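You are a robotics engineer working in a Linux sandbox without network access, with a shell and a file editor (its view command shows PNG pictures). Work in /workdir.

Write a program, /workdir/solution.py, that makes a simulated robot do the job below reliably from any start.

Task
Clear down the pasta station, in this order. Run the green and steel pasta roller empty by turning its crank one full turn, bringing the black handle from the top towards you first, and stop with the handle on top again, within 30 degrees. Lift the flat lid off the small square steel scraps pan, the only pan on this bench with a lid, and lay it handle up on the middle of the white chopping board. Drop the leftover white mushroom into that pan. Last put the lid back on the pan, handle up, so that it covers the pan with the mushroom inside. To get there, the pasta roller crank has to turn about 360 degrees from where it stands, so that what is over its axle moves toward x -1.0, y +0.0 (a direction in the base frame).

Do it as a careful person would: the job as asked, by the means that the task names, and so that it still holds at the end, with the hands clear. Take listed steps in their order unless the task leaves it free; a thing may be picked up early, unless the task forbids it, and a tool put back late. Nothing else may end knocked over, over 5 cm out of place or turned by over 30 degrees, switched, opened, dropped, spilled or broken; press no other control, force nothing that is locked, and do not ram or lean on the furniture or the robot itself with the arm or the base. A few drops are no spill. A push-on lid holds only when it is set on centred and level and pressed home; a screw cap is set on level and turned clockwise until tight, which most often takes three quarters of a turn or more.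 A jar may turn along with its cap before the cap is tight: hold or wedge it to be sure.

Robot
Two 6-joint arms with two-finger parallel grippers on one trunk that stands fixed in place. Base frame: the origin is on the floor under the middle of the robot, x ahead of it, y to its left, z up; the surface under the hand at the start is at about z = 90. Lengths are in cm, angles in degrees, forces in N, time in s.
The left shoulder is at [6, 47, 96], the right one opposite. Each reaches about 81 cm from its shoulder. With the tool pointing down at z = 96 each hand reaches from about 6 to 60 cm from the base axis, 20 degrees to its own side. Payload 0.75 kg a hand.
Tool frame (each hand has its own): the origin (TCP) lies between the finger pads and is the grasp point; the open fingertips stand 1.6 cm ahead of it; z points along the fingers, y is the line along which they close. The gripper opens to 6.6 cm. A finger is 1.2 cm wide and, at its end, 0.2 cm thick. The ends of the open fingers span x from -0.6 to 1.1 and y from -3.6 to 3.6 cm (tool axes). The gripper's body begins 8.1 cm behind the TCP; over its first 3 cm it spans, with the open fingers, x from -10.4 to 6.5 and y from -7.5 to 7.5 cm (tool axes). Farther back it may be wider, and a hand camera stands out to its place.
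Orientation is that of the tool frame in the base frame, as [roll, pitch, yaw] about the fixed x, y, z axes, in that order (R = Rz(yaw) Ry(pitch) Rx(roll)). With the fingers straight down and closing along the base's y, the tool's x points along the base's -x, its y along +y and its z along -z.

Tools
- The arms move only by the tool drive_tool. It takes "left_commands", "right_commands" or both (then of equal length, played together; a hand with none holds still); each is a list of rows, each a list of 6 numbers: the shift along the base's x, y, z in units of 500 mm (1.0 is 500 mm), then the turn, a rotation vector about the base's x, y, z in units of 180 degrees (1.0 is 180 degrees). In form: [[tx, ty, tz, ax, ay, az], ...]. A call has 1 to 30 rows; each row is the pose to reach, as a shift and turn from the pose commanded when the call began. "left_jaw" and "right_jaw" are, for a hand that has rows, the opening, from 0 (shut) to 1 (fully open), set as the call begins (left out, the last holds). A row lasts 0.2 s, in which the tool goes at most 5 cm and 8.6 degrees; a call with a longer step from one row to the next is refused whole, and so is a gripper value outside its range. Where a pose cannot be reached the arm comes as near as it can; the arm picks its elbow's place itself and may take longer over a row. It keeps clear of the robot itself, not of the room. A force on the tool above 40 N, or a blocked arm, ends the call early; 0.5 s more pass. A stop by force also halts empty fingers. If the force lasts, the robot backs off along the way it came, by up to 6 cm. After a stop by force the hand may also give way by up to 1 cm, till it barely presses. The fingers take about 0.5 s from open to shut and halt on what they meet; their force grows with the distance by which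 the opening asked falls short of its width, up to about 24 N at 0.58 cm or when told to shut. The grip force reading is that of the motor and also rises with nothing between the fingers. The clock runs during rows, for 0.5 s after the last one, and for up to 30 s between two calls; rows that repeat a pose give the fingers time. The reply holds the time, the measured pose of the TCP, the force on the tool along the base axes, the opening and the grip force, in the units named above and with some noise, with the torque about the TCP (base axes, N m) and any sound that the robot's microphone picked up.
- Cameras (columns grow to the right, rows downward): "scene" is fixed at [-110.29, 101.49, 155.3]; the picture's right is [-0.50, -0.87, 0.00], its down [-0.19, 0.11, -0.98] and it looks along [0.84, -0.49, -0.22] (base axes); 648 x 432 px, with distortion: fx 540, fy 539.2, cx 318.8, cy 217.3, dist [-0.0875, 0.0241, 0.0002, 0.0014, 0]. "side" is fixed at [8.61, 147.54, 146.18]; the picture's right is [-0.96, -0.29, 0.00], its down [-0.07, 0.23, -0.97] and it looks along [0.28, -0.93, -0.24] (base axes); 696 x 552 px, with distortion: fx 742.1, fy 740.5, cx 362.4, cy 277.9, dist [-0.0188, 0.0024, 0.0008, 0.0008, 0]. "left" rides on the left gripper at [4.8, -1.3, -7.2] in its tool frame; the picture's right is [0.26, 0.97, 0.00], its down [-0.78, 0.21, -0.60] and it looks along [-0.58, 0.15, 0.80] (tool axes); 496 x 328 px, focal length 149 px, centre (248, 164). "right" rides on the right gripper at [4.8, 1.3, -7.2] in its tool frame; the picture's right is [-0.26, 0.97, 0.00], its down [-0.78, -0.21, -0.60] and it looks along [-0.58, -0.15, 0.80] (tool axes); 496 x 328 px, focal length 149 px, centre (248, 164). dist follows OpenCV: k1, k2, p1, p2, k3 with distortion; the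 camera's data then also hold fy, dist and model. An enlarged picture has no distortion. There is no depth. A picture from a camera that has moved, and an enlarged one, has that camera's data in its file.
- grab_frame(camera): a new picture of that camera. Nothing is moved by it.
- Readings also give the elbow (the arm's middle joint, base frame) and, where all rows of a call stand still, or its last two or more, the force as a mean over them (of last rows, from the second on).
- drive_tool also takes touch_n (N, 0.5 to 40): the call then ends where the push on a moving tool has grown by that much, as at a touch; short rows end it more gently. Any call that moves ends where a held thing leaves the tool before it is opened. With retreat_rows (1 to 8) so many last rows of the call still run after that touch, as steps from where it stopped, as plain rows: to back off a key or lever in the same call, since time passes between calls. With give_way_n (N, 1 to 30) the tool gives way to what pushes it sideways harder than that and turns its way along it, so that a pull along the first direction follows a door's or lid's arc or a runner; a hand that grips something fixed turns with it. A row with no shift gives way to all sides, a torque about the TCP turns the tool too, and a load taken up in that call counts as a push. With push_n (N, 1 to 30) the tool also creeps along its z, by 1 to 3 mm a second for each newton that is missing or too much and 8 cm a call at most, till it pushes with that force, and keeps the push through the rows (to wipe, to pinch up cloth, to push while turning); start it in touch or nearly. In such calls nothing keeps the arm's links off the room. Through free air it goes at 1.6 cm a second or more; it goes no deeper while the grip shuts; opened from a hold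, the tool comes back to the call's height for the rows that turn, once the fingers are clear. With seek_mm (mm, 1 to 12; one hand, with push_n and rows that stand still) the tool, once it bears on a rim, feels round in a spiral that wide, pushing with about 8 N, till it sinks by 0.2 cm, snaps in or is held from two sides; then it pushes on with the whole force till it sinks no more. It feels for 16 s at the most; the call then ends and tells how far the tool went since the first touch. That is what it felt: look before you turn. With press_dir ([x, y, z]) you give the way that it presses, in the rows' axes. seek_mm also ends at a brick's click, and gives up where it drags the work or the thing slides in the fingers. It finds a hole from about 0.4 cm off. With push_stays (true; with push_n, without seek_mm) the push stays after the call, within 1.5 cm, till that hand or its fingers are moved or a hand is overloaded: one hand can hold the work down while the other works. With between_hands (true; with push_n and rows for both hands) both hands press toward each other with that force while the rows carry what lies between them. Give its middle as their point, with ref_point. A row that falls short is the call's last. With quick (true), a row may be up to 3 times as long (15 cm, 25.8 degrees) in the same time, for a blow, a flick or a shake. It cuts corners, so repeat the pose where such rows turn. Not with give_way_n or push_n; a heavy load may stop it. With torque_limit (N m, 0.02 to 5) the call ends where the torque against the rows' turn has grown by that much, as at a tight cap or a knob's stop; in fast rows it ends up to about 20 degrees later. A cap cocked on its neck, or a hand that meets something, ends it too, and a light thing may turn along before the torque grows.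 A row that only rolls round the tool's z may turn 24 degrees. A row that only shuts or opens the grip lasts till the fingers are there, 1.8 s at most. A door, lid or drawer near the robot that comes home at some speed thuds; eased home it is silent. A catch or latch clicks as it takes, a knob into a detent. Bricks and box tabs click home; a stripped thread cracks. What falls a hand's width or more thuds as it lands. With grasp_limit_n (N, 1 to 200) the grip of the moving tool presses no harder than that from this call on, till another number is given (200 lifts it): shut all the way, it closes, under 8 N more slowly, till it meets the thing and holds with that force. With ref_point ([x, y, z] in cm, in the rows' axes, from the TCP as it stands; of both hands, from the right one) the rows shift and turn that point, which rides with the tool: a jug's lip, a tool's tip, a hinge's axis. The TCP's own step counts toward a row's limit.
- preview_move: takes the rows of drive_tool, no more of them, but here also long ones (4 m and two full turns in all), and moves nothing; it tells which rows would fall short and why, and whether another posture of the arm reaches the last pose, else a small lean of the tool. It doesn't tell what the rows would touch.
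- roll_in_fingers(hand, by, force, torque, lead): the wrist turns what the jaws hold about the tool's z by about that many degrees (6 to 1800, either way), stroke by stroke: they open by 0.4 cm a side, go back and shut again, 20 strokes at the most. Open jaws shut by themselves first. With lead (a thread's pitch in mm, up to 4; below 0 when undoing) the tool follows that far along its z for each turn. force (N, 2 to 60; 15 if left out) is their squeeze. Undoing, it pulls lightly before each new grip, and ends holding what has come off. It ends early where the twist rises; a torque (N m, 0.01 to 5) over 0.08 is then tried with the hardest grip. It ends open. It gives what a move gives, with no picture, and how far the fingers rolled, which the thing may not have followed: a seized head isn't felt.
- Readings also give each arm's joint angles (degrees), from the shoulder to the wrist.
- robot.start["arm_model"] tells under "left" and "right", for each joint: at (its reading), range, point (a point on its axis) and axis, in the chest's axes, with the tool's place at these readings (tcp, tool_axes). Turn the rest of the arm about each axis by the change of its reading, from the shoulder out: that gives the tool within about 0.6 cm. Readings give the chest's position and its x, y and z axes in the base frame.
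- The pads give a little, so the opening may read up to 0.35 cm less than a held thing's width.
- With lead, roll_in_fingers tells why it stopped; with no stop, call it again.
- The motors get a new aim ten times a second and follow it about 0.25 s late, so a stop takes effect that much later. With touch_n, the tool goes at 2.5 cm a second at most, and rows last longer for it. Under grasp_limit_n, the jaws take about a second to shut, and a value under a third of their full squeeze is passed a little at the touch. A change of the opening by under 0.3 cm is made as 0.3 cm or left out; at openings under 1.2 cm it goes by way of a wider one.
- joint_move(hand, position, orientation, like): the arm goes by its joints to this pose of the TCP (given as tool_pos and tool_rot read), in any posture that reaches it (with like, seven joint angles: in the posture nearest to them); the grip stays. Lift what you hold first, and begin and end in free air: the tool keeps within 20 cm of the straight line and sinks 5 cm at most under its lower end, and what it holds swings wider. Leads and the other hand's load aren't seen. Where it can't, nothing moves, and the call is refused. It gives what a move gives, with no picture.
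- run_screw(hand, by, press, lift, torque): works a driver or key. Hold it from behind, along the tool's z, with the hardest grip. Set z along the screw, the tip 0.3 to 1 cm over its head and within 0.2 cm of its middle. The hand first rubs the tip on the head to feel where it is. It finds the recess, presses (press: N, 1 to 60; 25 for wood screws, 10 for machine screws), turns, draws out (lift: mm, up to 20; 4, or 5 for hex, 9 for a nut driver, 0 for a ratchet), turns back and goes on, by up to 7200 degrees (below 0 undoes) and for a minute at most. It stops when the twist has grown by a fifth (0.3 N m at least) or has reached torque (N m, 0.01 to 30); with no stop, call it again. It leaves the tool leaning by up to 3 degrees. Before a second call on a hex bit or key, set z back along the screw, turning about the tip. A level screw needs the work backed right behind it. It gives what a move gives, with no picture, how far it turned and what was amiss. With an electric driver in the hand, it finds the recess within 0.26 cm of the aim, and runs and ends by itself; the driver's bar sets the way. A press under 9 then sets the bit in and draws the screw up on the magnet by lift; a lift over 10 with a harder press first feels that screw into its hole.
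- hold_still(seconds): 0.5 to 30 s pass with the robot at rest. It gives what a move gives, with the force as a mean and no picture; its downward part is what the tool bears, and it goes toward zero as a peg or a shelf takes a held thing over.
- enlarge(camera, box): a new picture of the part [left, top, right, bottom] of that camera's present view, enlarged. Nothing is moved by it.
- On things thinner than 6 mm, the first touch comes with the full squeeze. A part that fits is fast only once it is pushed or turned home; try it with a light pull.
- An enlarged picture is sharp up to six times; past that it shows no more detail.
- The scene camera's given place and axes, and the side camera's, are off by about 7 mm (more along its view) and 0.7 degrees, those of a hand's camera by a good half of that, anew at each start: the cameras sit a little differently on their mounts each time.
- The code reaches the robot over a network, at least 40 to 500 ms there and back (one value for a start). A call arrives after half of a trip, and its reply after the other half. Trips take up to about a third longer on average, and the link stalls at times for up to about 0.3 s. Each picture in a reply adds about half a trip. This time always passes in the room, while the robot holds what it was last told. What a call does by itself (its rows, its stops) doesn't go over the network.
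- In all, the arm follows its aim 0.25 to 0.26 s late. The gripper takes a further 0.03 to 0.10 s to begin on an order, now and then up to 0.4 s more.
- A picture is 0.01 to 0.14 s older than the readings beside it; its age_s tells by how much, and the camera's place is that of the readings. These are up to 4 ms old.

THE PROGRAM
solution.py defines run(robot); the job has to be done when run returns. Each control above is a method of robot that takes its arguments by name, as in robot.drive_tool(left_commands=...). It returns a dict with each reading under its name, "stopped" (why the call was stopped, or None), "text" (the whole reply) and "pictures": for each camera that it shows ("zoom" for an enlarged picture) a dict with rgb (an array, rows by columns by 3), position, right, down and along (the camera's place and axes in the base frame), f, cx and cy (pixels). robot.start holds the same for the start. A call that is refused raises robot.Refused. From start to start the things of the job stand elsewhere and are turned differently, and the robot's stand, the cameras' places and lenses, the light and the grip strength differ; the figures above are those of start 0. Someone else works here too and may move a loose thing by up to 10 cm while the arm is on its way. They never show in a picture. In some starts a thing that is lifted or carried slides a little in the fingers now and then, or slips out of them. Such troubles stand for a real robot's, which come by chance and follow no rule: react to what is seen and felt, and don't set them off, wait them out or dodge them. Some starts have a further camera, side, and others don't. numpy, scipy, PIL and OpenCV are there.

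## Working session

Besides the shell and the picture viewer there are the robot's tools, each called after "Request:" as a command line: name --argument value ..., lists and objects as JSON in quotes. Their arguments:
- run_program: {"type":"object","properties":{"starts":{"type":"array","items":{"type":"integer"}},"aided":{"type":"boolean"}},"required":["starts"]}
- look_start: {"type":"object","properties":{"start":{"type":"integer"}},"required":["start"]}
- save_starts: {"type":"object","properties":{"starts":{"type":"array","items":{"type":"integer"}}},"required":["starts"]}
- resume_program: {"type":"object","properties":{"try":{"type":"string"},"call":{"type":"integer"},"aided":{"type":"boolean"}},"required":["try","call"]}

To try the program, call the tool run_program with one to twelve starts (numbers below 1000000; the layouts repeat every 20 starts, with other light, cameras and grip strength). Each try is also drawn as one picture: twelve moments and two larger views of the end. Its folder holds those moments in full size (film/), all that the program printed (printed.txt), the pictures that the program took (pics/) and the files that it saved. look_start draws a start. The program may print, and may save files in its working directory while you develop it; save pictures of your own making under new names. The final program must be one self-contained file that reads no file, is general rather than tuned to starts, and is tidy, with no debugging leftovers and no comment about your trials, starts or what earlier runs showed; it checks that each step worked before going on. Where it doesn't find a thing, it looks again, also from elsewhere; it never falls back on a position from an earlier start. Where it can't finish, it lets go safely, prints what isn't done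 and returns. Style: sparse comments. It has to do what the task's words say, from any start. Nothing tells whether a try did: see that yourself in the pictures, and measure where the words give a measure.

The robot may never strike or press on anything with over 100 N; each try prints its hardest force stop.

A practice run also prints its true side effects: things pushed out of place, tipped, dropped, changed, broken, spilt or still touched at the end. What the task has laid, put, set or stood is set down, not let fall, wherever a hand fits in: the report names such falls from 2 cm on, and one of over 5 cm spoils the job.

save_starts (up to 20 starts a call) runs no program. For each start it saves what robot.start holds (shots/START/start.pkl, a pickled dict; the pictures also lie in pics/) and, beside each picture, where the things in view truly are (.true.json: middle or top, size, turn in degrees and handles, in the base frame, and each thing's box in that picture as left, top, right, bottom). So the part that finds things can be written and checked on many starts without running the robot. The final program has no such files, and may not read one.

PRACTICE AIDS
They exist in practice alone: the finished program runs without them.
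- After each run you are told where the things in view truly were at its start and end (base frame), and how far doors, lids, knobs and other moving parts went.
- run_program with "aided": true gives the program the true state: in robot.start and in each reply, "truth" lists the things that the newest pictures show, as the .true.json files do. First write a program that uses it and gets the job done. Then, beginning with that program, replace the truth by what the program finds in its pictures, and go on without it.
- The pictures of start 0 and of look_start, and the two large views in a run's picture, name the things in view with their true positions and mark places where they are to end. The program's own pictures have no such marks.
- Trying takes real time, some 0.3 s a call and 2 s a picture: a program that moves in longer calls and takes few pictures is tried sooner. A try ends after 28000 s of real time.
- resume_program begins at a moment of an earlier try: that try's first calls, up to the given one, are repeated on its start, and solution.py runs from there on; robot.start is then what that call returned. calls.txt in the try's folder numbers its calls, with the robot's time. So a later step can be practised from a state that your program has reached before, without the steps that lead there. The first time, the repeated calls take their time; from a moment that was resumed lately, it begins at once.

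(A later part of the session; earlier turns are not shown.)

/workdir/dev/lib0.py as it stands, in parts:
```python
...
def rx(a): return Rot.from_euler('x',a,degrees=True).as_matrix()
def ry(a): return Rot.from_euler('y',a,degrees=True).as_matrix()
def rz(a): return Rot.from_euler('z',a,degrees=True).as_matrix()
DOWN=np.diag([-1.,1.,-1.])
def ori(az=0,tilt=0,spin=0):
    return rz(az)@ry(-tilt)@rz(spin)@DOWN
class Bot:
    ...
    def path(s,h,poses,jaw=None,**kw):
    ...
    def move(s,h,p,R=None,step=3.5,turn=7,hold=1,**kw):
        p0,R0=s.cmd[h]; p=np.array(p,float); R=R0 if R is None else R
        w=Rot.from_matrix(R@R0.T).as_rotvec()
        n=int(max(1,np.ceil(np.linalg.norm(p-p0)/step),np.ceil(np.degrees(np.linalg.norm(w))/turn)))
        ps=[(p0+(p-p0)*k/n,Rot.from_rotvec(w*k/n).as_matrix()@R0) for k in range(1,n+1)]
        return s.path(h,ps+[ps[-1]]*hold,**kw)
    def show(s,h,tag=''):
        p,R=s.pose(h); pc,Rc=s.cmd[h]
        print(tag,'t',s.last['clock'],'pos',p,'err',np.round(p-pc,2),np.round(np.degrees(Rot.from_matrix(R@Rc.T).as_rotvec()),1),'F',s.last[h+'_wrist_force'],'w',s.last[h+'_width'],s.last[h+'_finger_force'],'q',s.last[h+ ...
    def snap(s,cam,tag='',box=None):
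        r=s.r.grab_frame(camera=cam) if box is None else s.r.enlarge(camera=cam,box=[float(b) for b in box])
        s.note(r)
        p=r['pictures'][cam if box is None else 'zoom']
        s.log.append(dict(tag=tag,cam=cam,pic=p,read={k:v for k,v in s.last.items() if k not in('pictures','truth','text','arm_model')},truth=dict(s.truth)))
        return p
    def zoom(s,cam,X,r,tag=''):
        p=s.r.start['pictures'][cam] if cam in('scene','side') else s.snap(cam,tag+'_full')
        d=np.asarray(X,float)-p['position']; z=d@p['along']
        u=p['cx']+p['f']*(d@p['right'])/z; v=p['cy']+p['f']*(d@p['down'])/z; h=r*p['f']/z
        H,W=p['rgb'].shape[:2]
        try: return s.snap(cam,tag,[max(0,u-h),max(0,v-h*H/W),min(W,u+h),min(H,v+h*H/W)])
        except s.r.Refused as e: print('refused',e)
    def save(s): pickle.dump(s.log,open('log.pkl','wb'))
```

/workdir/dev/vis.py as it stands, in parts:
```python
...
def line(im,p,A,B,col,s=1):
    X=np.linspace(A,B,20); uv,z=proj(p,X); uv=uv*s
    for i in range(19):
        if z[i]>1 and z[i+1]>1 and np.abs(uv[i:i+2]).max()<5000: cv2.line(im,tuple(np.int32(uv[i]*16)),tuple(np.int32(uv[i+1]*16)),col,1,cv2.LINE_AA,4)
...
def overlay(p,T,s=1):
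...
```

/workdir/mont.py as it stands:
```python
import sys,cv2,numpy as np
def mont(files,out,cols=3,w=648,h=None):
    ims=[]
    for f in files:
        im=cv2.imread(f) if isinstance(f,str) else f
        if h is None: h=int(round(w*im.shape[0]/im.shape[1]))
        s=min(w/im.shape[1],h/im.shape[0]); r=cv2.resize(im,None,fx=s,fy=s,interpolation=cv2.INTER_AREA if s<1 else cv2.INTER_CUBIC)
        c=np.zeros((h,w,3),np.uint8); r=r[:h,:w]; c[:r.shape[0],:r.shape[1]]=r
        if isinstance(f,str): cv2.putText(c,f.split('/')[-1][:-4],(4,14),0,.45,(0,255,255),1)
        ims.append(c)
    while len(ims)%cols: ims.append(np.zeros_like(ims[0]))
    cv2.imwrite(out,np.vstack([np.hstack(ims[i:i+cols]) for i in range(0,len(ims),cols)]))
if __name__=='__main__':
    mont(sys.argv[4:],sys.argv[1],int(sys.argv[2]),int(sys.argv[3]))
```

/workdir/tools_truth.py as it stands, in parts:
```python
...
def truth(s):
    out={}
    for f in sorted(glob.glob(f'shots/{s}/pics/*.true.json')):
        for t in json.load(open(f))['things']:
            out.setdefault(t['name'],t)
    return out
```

View /workdir/my/a.png

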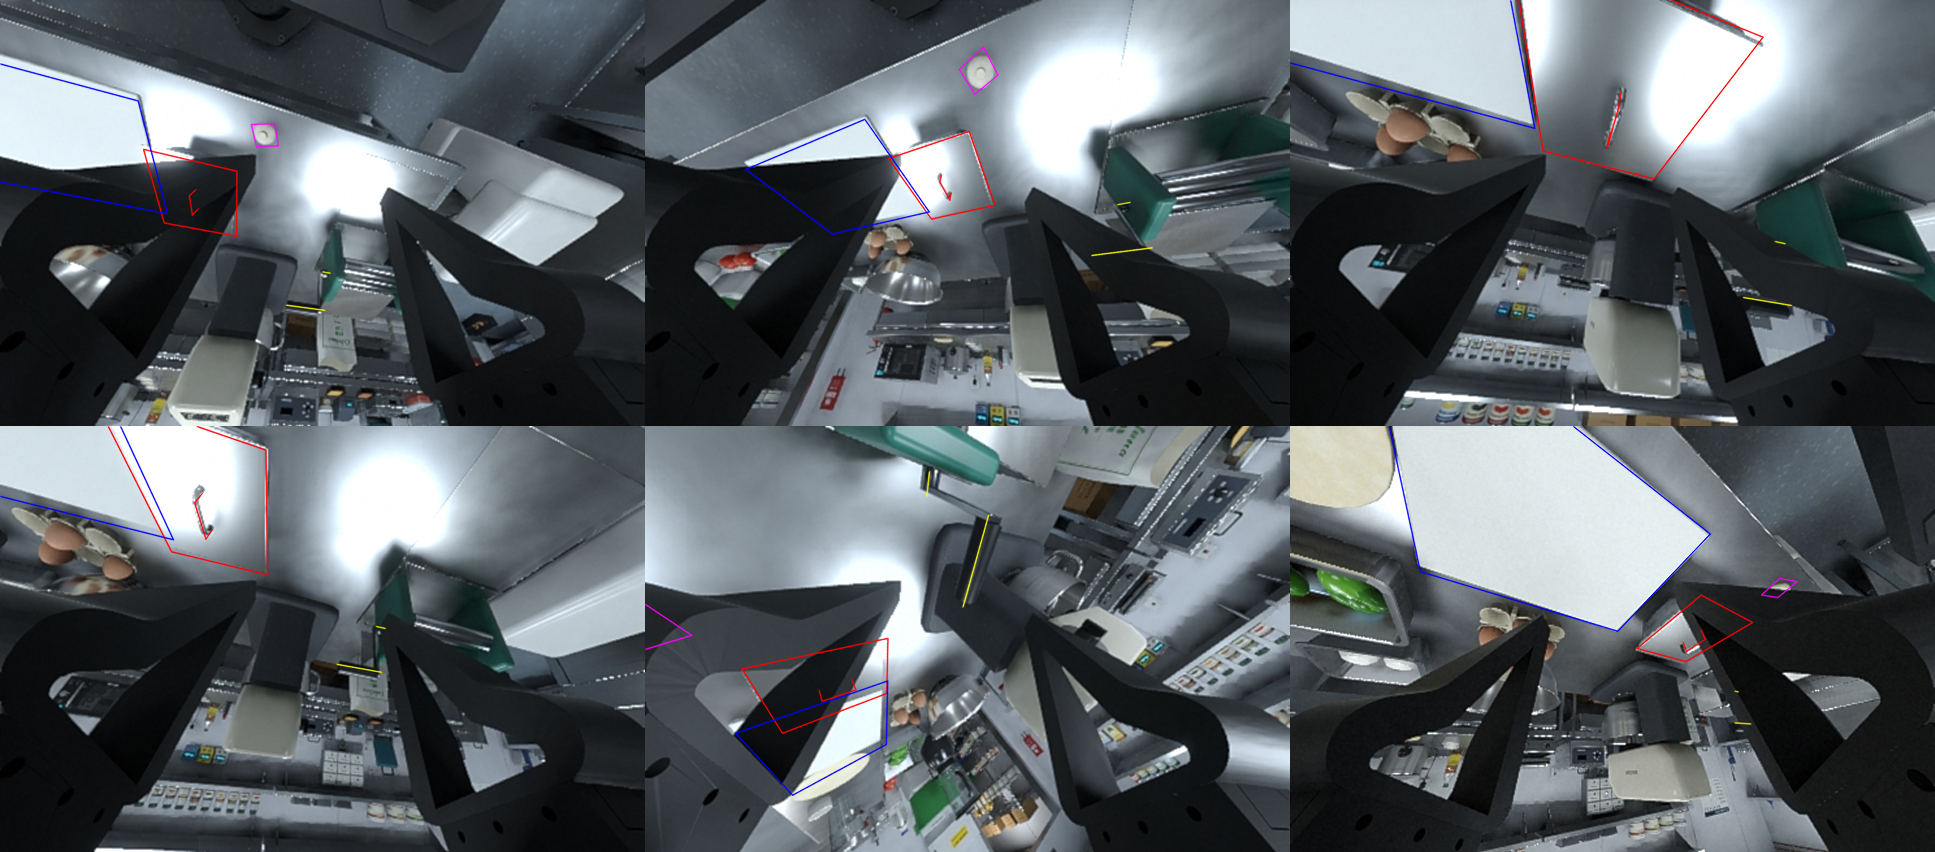

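```bash
cd /workdir; python3 -c "
import sys; sys.path.insert(0,'dev')
from vis import *; from mont import mont; from tools_truth import truth
ims=[]
for s in range(20):
    d=pickle.load(open(f'shots/{s}/start.pkl','rb')); ims.append(overlay(d['pictures']['right'],truth(s))[:230,150:])
mont(ims,'my/a.png',5,346)
"
```

```text
(no output)
```

View /workdir/my/a.png

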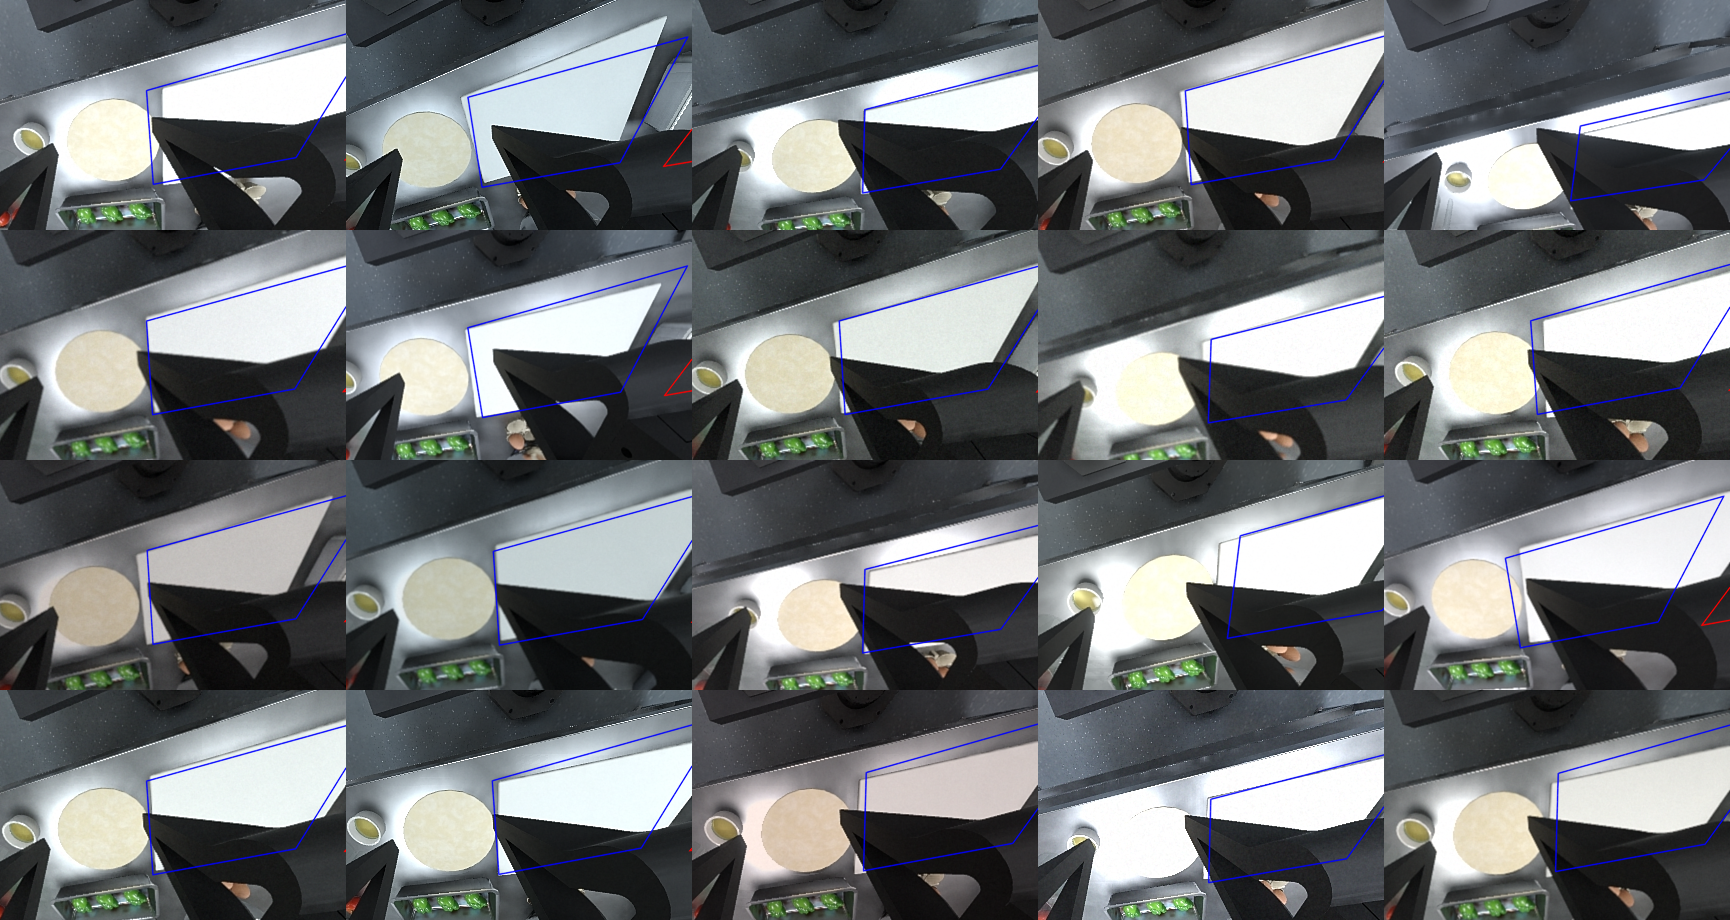

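```bash
cd /workdir; cat > dev/e2.py <<'E'
def cori(t,s=8): return ry(-t)@rx(s)@rz(-90)@DOWN
def run(robot):
    b=Bot(robot); T=b.truth; L='left'
    pv=np.array(T['pasta roller crank']['pivot'])+[0,-7.3,0]
    def hp(th): return pv+9.4*np.array([-np.sin(np.radians(th)),0,np.cos(np.radians(th))])
    def tilt(th): return np.interp(th,[0,60,130,190,260,360],[40,35,20,15,45,45])
    def depth(th): return np.interp(th,[0,90,150,200,260,360],[0.3,0.3,-0.5,-0.5,0.8,0.8])
    def pose(th):
        R=cori(tilt(th)); return hp(th)+depth(th)*R[:,2],R
    p,R=pose(0); print(R)
    b.move(L,p-12*R[:,2],R,hold=2); b.show(L,'pre'); b.snap(L,'pre')
    b.move(L,p,R,step=1.5,hold=2); b.show(L,'in'); b.snap(L,'in')
    b.move(L,p,R,hold=4,left_jaw=0.0); b.show(L,'shut'); b.snap(L,'shut')
    for a in range(0,360,30):
        ok=b.path(L,[pose(th) for th in np.linspace(a,a+30,7)[1:]])
        b.show(L,f'th{a+30}'); b.snap(L,f'th{a+30}')
        b.zoom('side',pv+[0,0,3],22,f'side{a+30}')
        print('   now',b.truth['pasta roller crank']['now'])
        if not ok: break
    p,R=b.cmd[L]
    b.move(L,p,R,hold=3,left_jaw=1.0)
    b.move(L,p-10*R[:,2],R,hold=1); b.snap(L,'end')
    b.save()
E
cat dev/lib0.py dev/e2.py > solution.py
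```

```text
(no output)
```

Request:
run_program --starts '[2]' --aided true

```text
start 2: the program ran to its end; ended at 28 s after 27 calls; force stops 1, the hardest at 40 N; side effects: none; picture: runs/004_start2/film.png
truly, at the start (base frame, cm): pasta roller crank middle [63.5, 41.9, 108.9], turned to 0.0 degrees (shut 0.0, open 360.0); sixth-size lid middle [53.0, 14.0, 98.1], turned 0.0 degrees; white prep board middle [51.0, -15.0, 90.6], turned 90.0 degrees; mushroom middle [38.1, 25.5, 91.5], turned 107.0 degrees; sixth-size pan middle [53.0, 14.0, 93.2], turned 0.0 degrees; ramekin of garlic oil middle [42.0, -63.0, 92.0], turned 0.0 degrees; pizza base middle [49.0, -45.0, 90.3], turned 0.0 degrees; measuring jug middle [48.0, -75.0, 97.2], turned 90.0 degrees
truly, at the end (base frame, cm): pasta roller crank middle [59.0, 41.9, 95.6], turned to 142.3 degrees (shut 0.0, open 360.0); sixth-size lid middle [53.0, 14.0, 98.1], turned 0.0 degrees; white prep board middle [51.0, -15.0, 90.6], turned 90.0 degrees; mushroom middle [38.1, 25.5, 91.5], turned 107.0 degrees; sixth-size pan middle [53.0, 14.0, 93.2], turned 0.0 degrees; front pasta roll middle [59.3, 57.0, 101.5], turned to -142.3 degrees (shut 0.0, open 360.0); back pasta roll middle [63.5, 57.0, 101.5], turned to 142.3 degrees (shut 0.0, open 360.0); stand mixer middle [89.0, 28.0, 101.2], turned 90.0 degrees; stand mixer speed dial middle [80.5, 35.3, 118.8], turned to 0.0 degrees (shut 0.0, open 120.0); ramekin of garlic oil middle [42.0, -63.0, 92.0], turned 0.0 degrees; pizza base middle [49.0, -45.0, 90.3], turned 0.0 degrees; stand mixer head middle [87.9, 28.0, 118.6], turned to 0.0 degrees (shut 0.0, open 50.0); measuring jug middle [48.0, -75.0, 97.2], turned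 90.0 degrees; mixer bowl middle [96.0, 29.8, 101.6], turned 90.0 degrees; stand mixer beater middle [96.0, 28.0, 103.1], turned to 0.0 degrees (shut 0.0, open 180.0)
truly, parts that move: pasta roller crank turns from 0 (shut) to 360 (open) degrees: 0 at the start, 0 to 142.3 on the way, 142.3 at the end; stand mixer speed dial turns from 0 (shut) to 120 (open) degrees: 0 at the start, 0 to 0 on the way, 0 at the end; front pasta roll turns from 0 (shut) to 360 (open) degrees: 0 at the start, -142.3 to 0 on the way, -142.3 at the end; back pasta roll turns from 0 (shut) to 360 (open) degrees: 0 at the start, 0 to 142.3 on the way, 142.3 at the end; stand mixer head turns from 0 (shut) to 50 (open) degrees: 0 at the start, 0 to 0 on the way, 0 at the end; stand mixer beater turns from 0 (shut) to 180 (open) degrees: 0 at the start, 0 to 0 on the way, 0 at the end
[[-8.94587449e-02  7.66044443e-01  6.36532045e-01]
 [ 9.90268069e-01  2.19883682e-16  1.39173101e-01]
 [ 1.06612781e-01  6.42787610e-01 -7.58589351e-01]]
pre t 3.9 pos [ 55.77  37.29 119.8 ] err [-0.28  0.22  0.02] [-0.4  1.3 -0.3] F [-7.1, 1.0, -1.4] w 6.6 0.0 q [18.3, 10.7, 0.0, 58.1, -19.1, 76.7, -70.5]
in t 6.9 pos [ 63.26  38.98 110.23] err [-0.43  0.24 -0.44] [-0.3  1.8 -0.4] F [-18.3, 3.3, -7.1] w 6.6 0.1 q [13.3, 21.5, 0.0, 60.7, -17.6, 62.9, -71.1]
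shut t 9.2 pos [ 63.41  38.97 110.39] err [-0.28  0.23 -0.28] [ 0.2  1.5 -1.1] F [-14.6, 2.7, -0.4] w 1.77 32.4 q [13.3, 21.5, 0.0, 60.5, -17.6, 62.6, -72.0]
th30 t 11.4 pos [ 59.41  38.98 108.59] err [ 0.43  0.24 -0.81] [ 1.   1.9 -1.3] F [19.3, -3.2, 11.1] w 1.67 32.8 q [14.5, 14.5, 0.0, 73.5, -18.9, 60.2, -69.8]
   now 31.5
th60 t 13.9 pos [ 56.01  38.98 104.13] err [ 0.48  0.24 -1.83] [ 1.2  2.5 -1.4] F [28.9, -5.4, 2.4] w 1.53 32.5 q [15.5, 10.0, 0.0, 87.2, -20.2, 54.7, -66.4]
   now 64.3
th90 t 16.4 pos [ 54.83  38.97 101.81] err [0.59 0.23 0.57] [ 0.6 -1.1 -1.7] F [22.5, -1.9, 2.9] w 1.6 32.7 q [15.4, 9.8, 0.0, 90.9, -18.9, 53.8, -66.6]
   now 81.2
th120 t 18.8 pos [55.12 38.99 97.33] err [-0.2   0.3   0.44] [ 0.4  0.1 -1.6] F [-11.6, 3.7, -0.7] w 1.56 33.0 q [14.4, 15.9, 0.0, 88.7, -15.6, 56.6, -69.3]
   now 107.1
th150 t 21.3 pos [57.57 39.01 92.65] err [-1.07  0.38 -1.18] [ 0.7  3.1 -1.3] F [-30.6, 7.8, -2.0] w 1.46 32.7 q [13.3, 26.6, 0.0, 79.7, -13.4, 61.1, -71.9]
   now 135.7
STOP stopped in row 4 (left hand): the force on the tool passed its limit at 40 N (the readings are from after the stop); the commanded pose is now the measured one
th180 t 23.1 pos [58.34 39.02 91.81] err [0. 0. 0.] [0. 0. 0.] F [13.6, -2.6, 9.0] w 1.43 33.2 q [12.9, 29.6, 0.0, 76.1, -12.7, 63.3, -73.2]
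   now 142.3
```

```bash
cd /workdir; cat > dev/showlog.py <<'E'
import sys,pickle,re; sys.path.insert(0,'/workdir'); sys.path.insert(0,'/workdir/dev')
import cv2
from mont import mont
L=pickle.load(open(sys.argv[1]+'/log.pkl','rb'))
ims=[]
for l in L:
    if re.fullmatch(sys.argv[2],l['tag']):
        im=l['pic']['rgb'][:,:,::-1].copy(); cv2.putText(im,l['tag'],(4,16),0,.6,(0,255,255),1); ims.append(im)
mont(ims,'/workdir/my/a.png',int(sys.argv[3]),int(sys.argv[4]))
E
python3 dev/showlog.py runs/004_start2 'shut|th(60|120|180)|side(30|60|120|180)' 4 480
```

```text
(no output)
```

View /workdir/my/a.png

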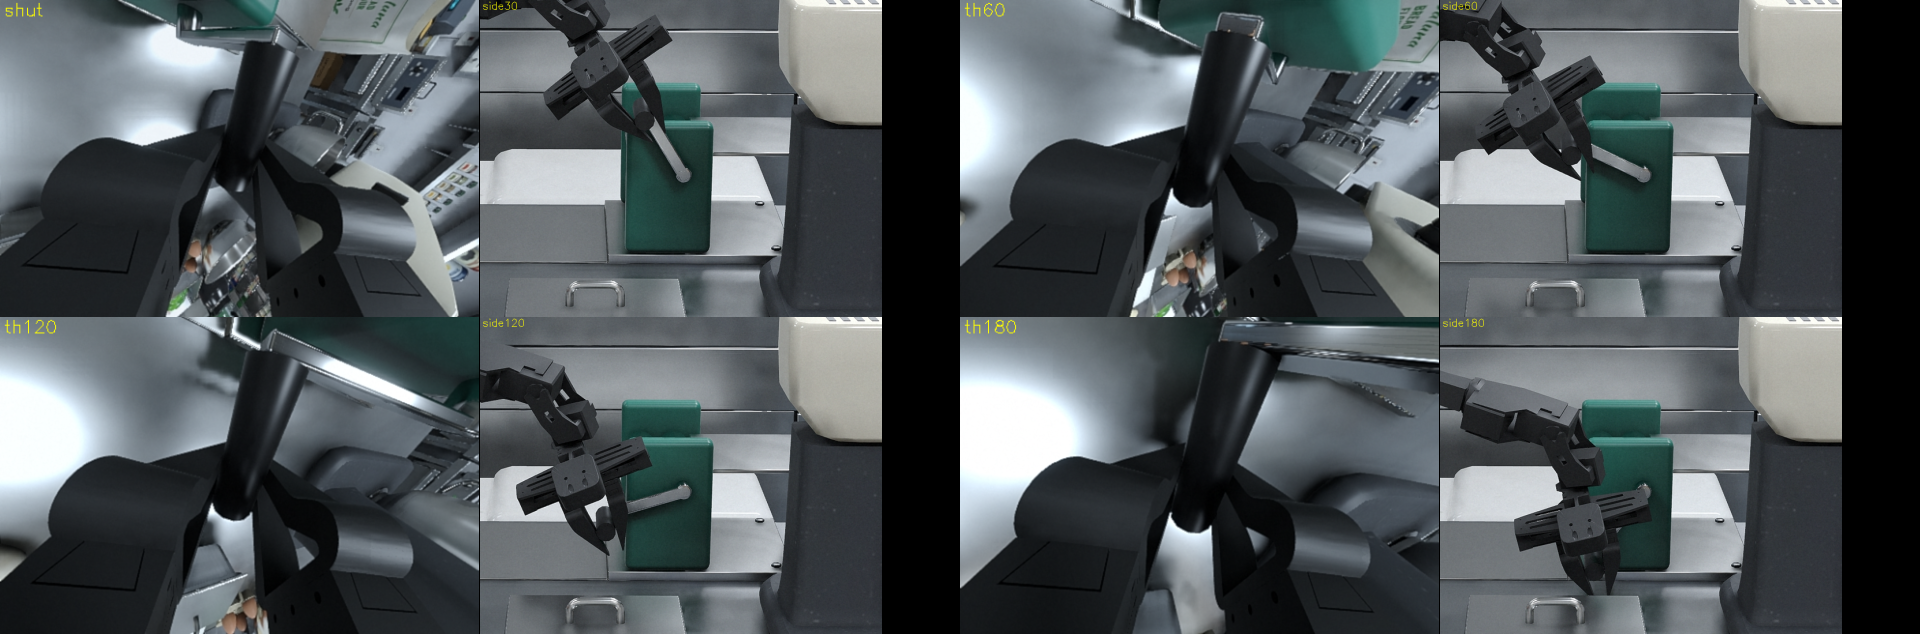

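```bash
cd /workdir; cat > dev/e3.py <<'E'
def cori(t,s=10): return ry(-t)@rx(s)@rz(-90)@DOWN
def run(robot):
    b=Bot(robot); T=b.truth; L='left'
    def view(h,tag,p,R,X=None,r=12):
        b.move(h,p,R,hold=3)
        if X is None: b.snap(h,tag); b.snap(h,tag+'_z',[124,0,372,164])
        else: b.zoom(h,X,r,tag)
    view(L,'v1',[22,34,122],ori(-10,35))
    view(L,'v2',[30,20,122],ori(-20,25))
    view(L,'v3',[28,48,122],ori(0,35))
    lid=np.array(T['sixth-size lid']['handles'][0]); pv=np.array(T['pasta roller crank']['pivot']); bd=np.array(T['white prep board']['centre'])
    hd=pv+[0,-7.8,9.4]
    R=cori(50)
    view(L,'c16',hd-16*R[:,2],R,hd+[0,5,-3],12)
    view(L,'c6',hd-6*R[:,2],R,hd+[0,5,-1],10)
    b.move(L,hd-18*R[:,2],R)
    R=ori(0,30)
    view(L,'l20',lid-20*R[:,2],R,lid,16)
    view(L,'l12',lid-12*R[:,2],R,lid,12)
    view(L,'l5',lid-5*R[:,2],R,lid,8)
    b.move(L,lid-16*R[:,2],R)
    m=np.array(T['mushroom']['centre'])
    R=ori(-40,25)
    view(L,'m22',m-22*R[:,2],R,m,10)
    b.move(L,[28,40,120],ori(0,20))
    view('right','v4',[24,-27,122],ori(15,35))
    view('right','v5',[32,-17,122],ori(25,25))
    R=ori(0,35)
    view('right','b14',bd+[0,0,3]-14*R[:,2],R,bd,14)
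    for c in('scene','side'):
        b.zoom(c,pv+[0,6,0],24,c+'_roller'); b.zoom(c,lid-[0,0,4],16,c+'_pan')
    b.save()
E
cat > dev/e4.py <<'E'
def run(robot):
    b=Bot(robot); L='left'
    for tag,R,j in (('a',ori(0,0),1),('b',ori(0,0,-90),1),('c',ori(0,0,-90),0.3)):
        b.move(L,[44.7,18,110],R,hold=4,left_jaw=j); b.show(L,tag); b.zoom('side',[44.7,18,120],19,tag); b.zoom('side',[44.7,18,113],8,tag+'z')
    b.save()
E
cat dev/lib0.py dev/e4.py > solution.py
```

```text
(no output)
```

Request:
run_program --starts '[9]' --aided true

```text
start 9: the program ran to its end; ended at 11 s after 9 calls; force stops 0; side effects: none; picture: runs/005_start9/film.png
truly, at the start (base frame, cm): pasta roller crank middle [58.5, 36.9, 108.9], turned to 0.0 degrees (shut 0.0, open 360.0); sixth-size lid middle [48.0, 9.0, 98.1], turned 0.0 degrees; white prep board middle [46.0, -20.0, 90.6], turned 90.0 degrees; mushroom middle [47.7, 29.2, 91.5], turned -168.0 degrees; sixth-size pan middle [48.0, 9.0, 93.2], turned 0.0 degrees; pizza base middle [44.0, -50.0, 90.3], turned 0.0 degrees; ramekin of garlic oil middle [37.0, -68.0, 92.0], turned 0.0 degrees; measuring jug middle [43.0, -80.0, 97.2], turned 90.0 degrees; washed lettuce heart middle [67.2, -46.0, 92.4], turned 30.0 degrees; front pasta roll middle [54.3, 52.0, 101.5], turned to 0.0 degrees (shut 0.0, open 360.0); washed lettuce heart middle [67.3, -55.1, 92.4], turned 15.0 degrees; third-size pan middle [67.0, -55.0, 93.2], turned 90.0 degrees
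truly, at the end (base frame, cm): pasta roller crank middle [58.5, 36.9, 108.9], turned to 0.0 degrees (shut 0.0, open 360.0); sixth-size lid middle [48.0, 9.0, 98.1], turned 0.0 degrees; white prep board middle [46.0, -20.0, 90.6], turned 90.0 degrees; mushroom middle [47.7, 29.2, 91.5], turned -168.0 degrees; sixth-size pan middle [48.0, 9.0, 93.2], turned 0.0 degrees; pizza base middle [44.0, -50.0, 90.3], turned 0.0 degrees; ramekin of garlic oil middle [37.0, -68.0, 92.0], turned 0.0 degrees; stand mixer speed dial middle [75.5, 30.3, 118.8], turned to 0.0 degrees (shut 0.0, open 120.0); front pasta roll middle [54.3, 52.0, 101.5], turned to 0.0 degrees (shut 0.0, open 360.0); stand mixer middle [84.0, 23.0, 101.2], turned 90.0 degrees; back pasta roll middle [58.5, 52.0, 101.5], turned to 0.0 degrees (shut 0.0, open 360.0); stand mixer head middle [82.9, 23.0, 118.6], turned to 0.0 degrees (shut 0.0, open 50.0); measuring jug middle [43.0, -80.0, 97.2], turned 90.0 degrees; egg middle [69.7, -15.5, 93.8], turned 79.0 degrees; washed lettuce heart middle [67.2, -46.0, 92.4], turned 30.0 degrees; washed lettuce heart middle [67.3, -55.1, 92.4], turned 15.0 degrees
truly, parts that move: pasta roller crank turns from 0 (shut) to 360 (open) degrees: 0 at the start, 0 to 0 on the way, 0 at the end; front pasta roll turns from 0 (shut) to 360 (open) degrees: 0 at the start, 0 to 0 on the way, 0 at the end; stand mixer speed dial turns from 0 (shut) to 120 (open) degrees: 0 at the start, 0 to 0 on the way, 0 at the end; back pasta roll turns from 0 (shut) to 360 (open) degrees: 0 at the start, 0 to 0 on the way, 0 at the end; stand mixer head turns from 0 (shut) to 50 (open) degrees: 0 at the start, 0 to 0 on the way, 0 at the end
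a t 4.8 pos [ 44.63  17.74 109.79] err [-0.07 -0.26 -0.21] [1.2 0.2 0.1] F [-17.0, 13.9, -11.9] w 6.59 0.1 q [37.5, 32.5, 0.0, 34.6, -0.9, 113.8, 37.2]
b t 9.0 pos [ 44.79  17.48 108.74] err [ 0.09 -0.52 -1.26] [0.9 1.  0.3] F [-5.7, 4.0, -8.0] w 6.59 0.2 q [37.3, 32.6, 0.0, 36.7, -0.2, 112.1, -52.5]
c t 11.1 pos [ 44.83  17.52 108.73] err [ 0.13 -0.48 -1.27] [ 1.   0.8 -0.1] F [11.0, -7.7, 4.6] w 1.99 0.0 q [37.3, 32.5, 0.0, 36.8, -0.4, 112.0, -52.9]
```

```bash
cd /workdir; cat dev/lib0.py dev/e3.py > solution.py; python3 -c "
import sys; sys.path.insert(0,'dev')
from vis import *; from mont import mont
L=pickle.load(open('runs/005_start9/log.pkl','rb'))
ims=[]
for l in L:
  if l['tag'] in('a','b','cz'):
    p=l['pic']; im=np.clip(255*(p['rgb'][:,:,::-1]/255.)**.6,0,255).astype(np.uint8).copy(); c=np.array(l['read']['left_tool_pos'])
    st=5 if l['tag']!='cz' else 2
    for k in range(-3,4): line(im,p,c+[k*st,0,-2],c+[k*st,0,25],(0,200,255) if k else (0,0,255))
    for k in range(0,6): line(im,p,c+[-15,0,k*st],c+[15,0,k*st],(0,200,255) if k else (0,0,255))
    ims.append(im)
mont(ims,'my/a.png',3,640)
"
```

```text
(no output)
```

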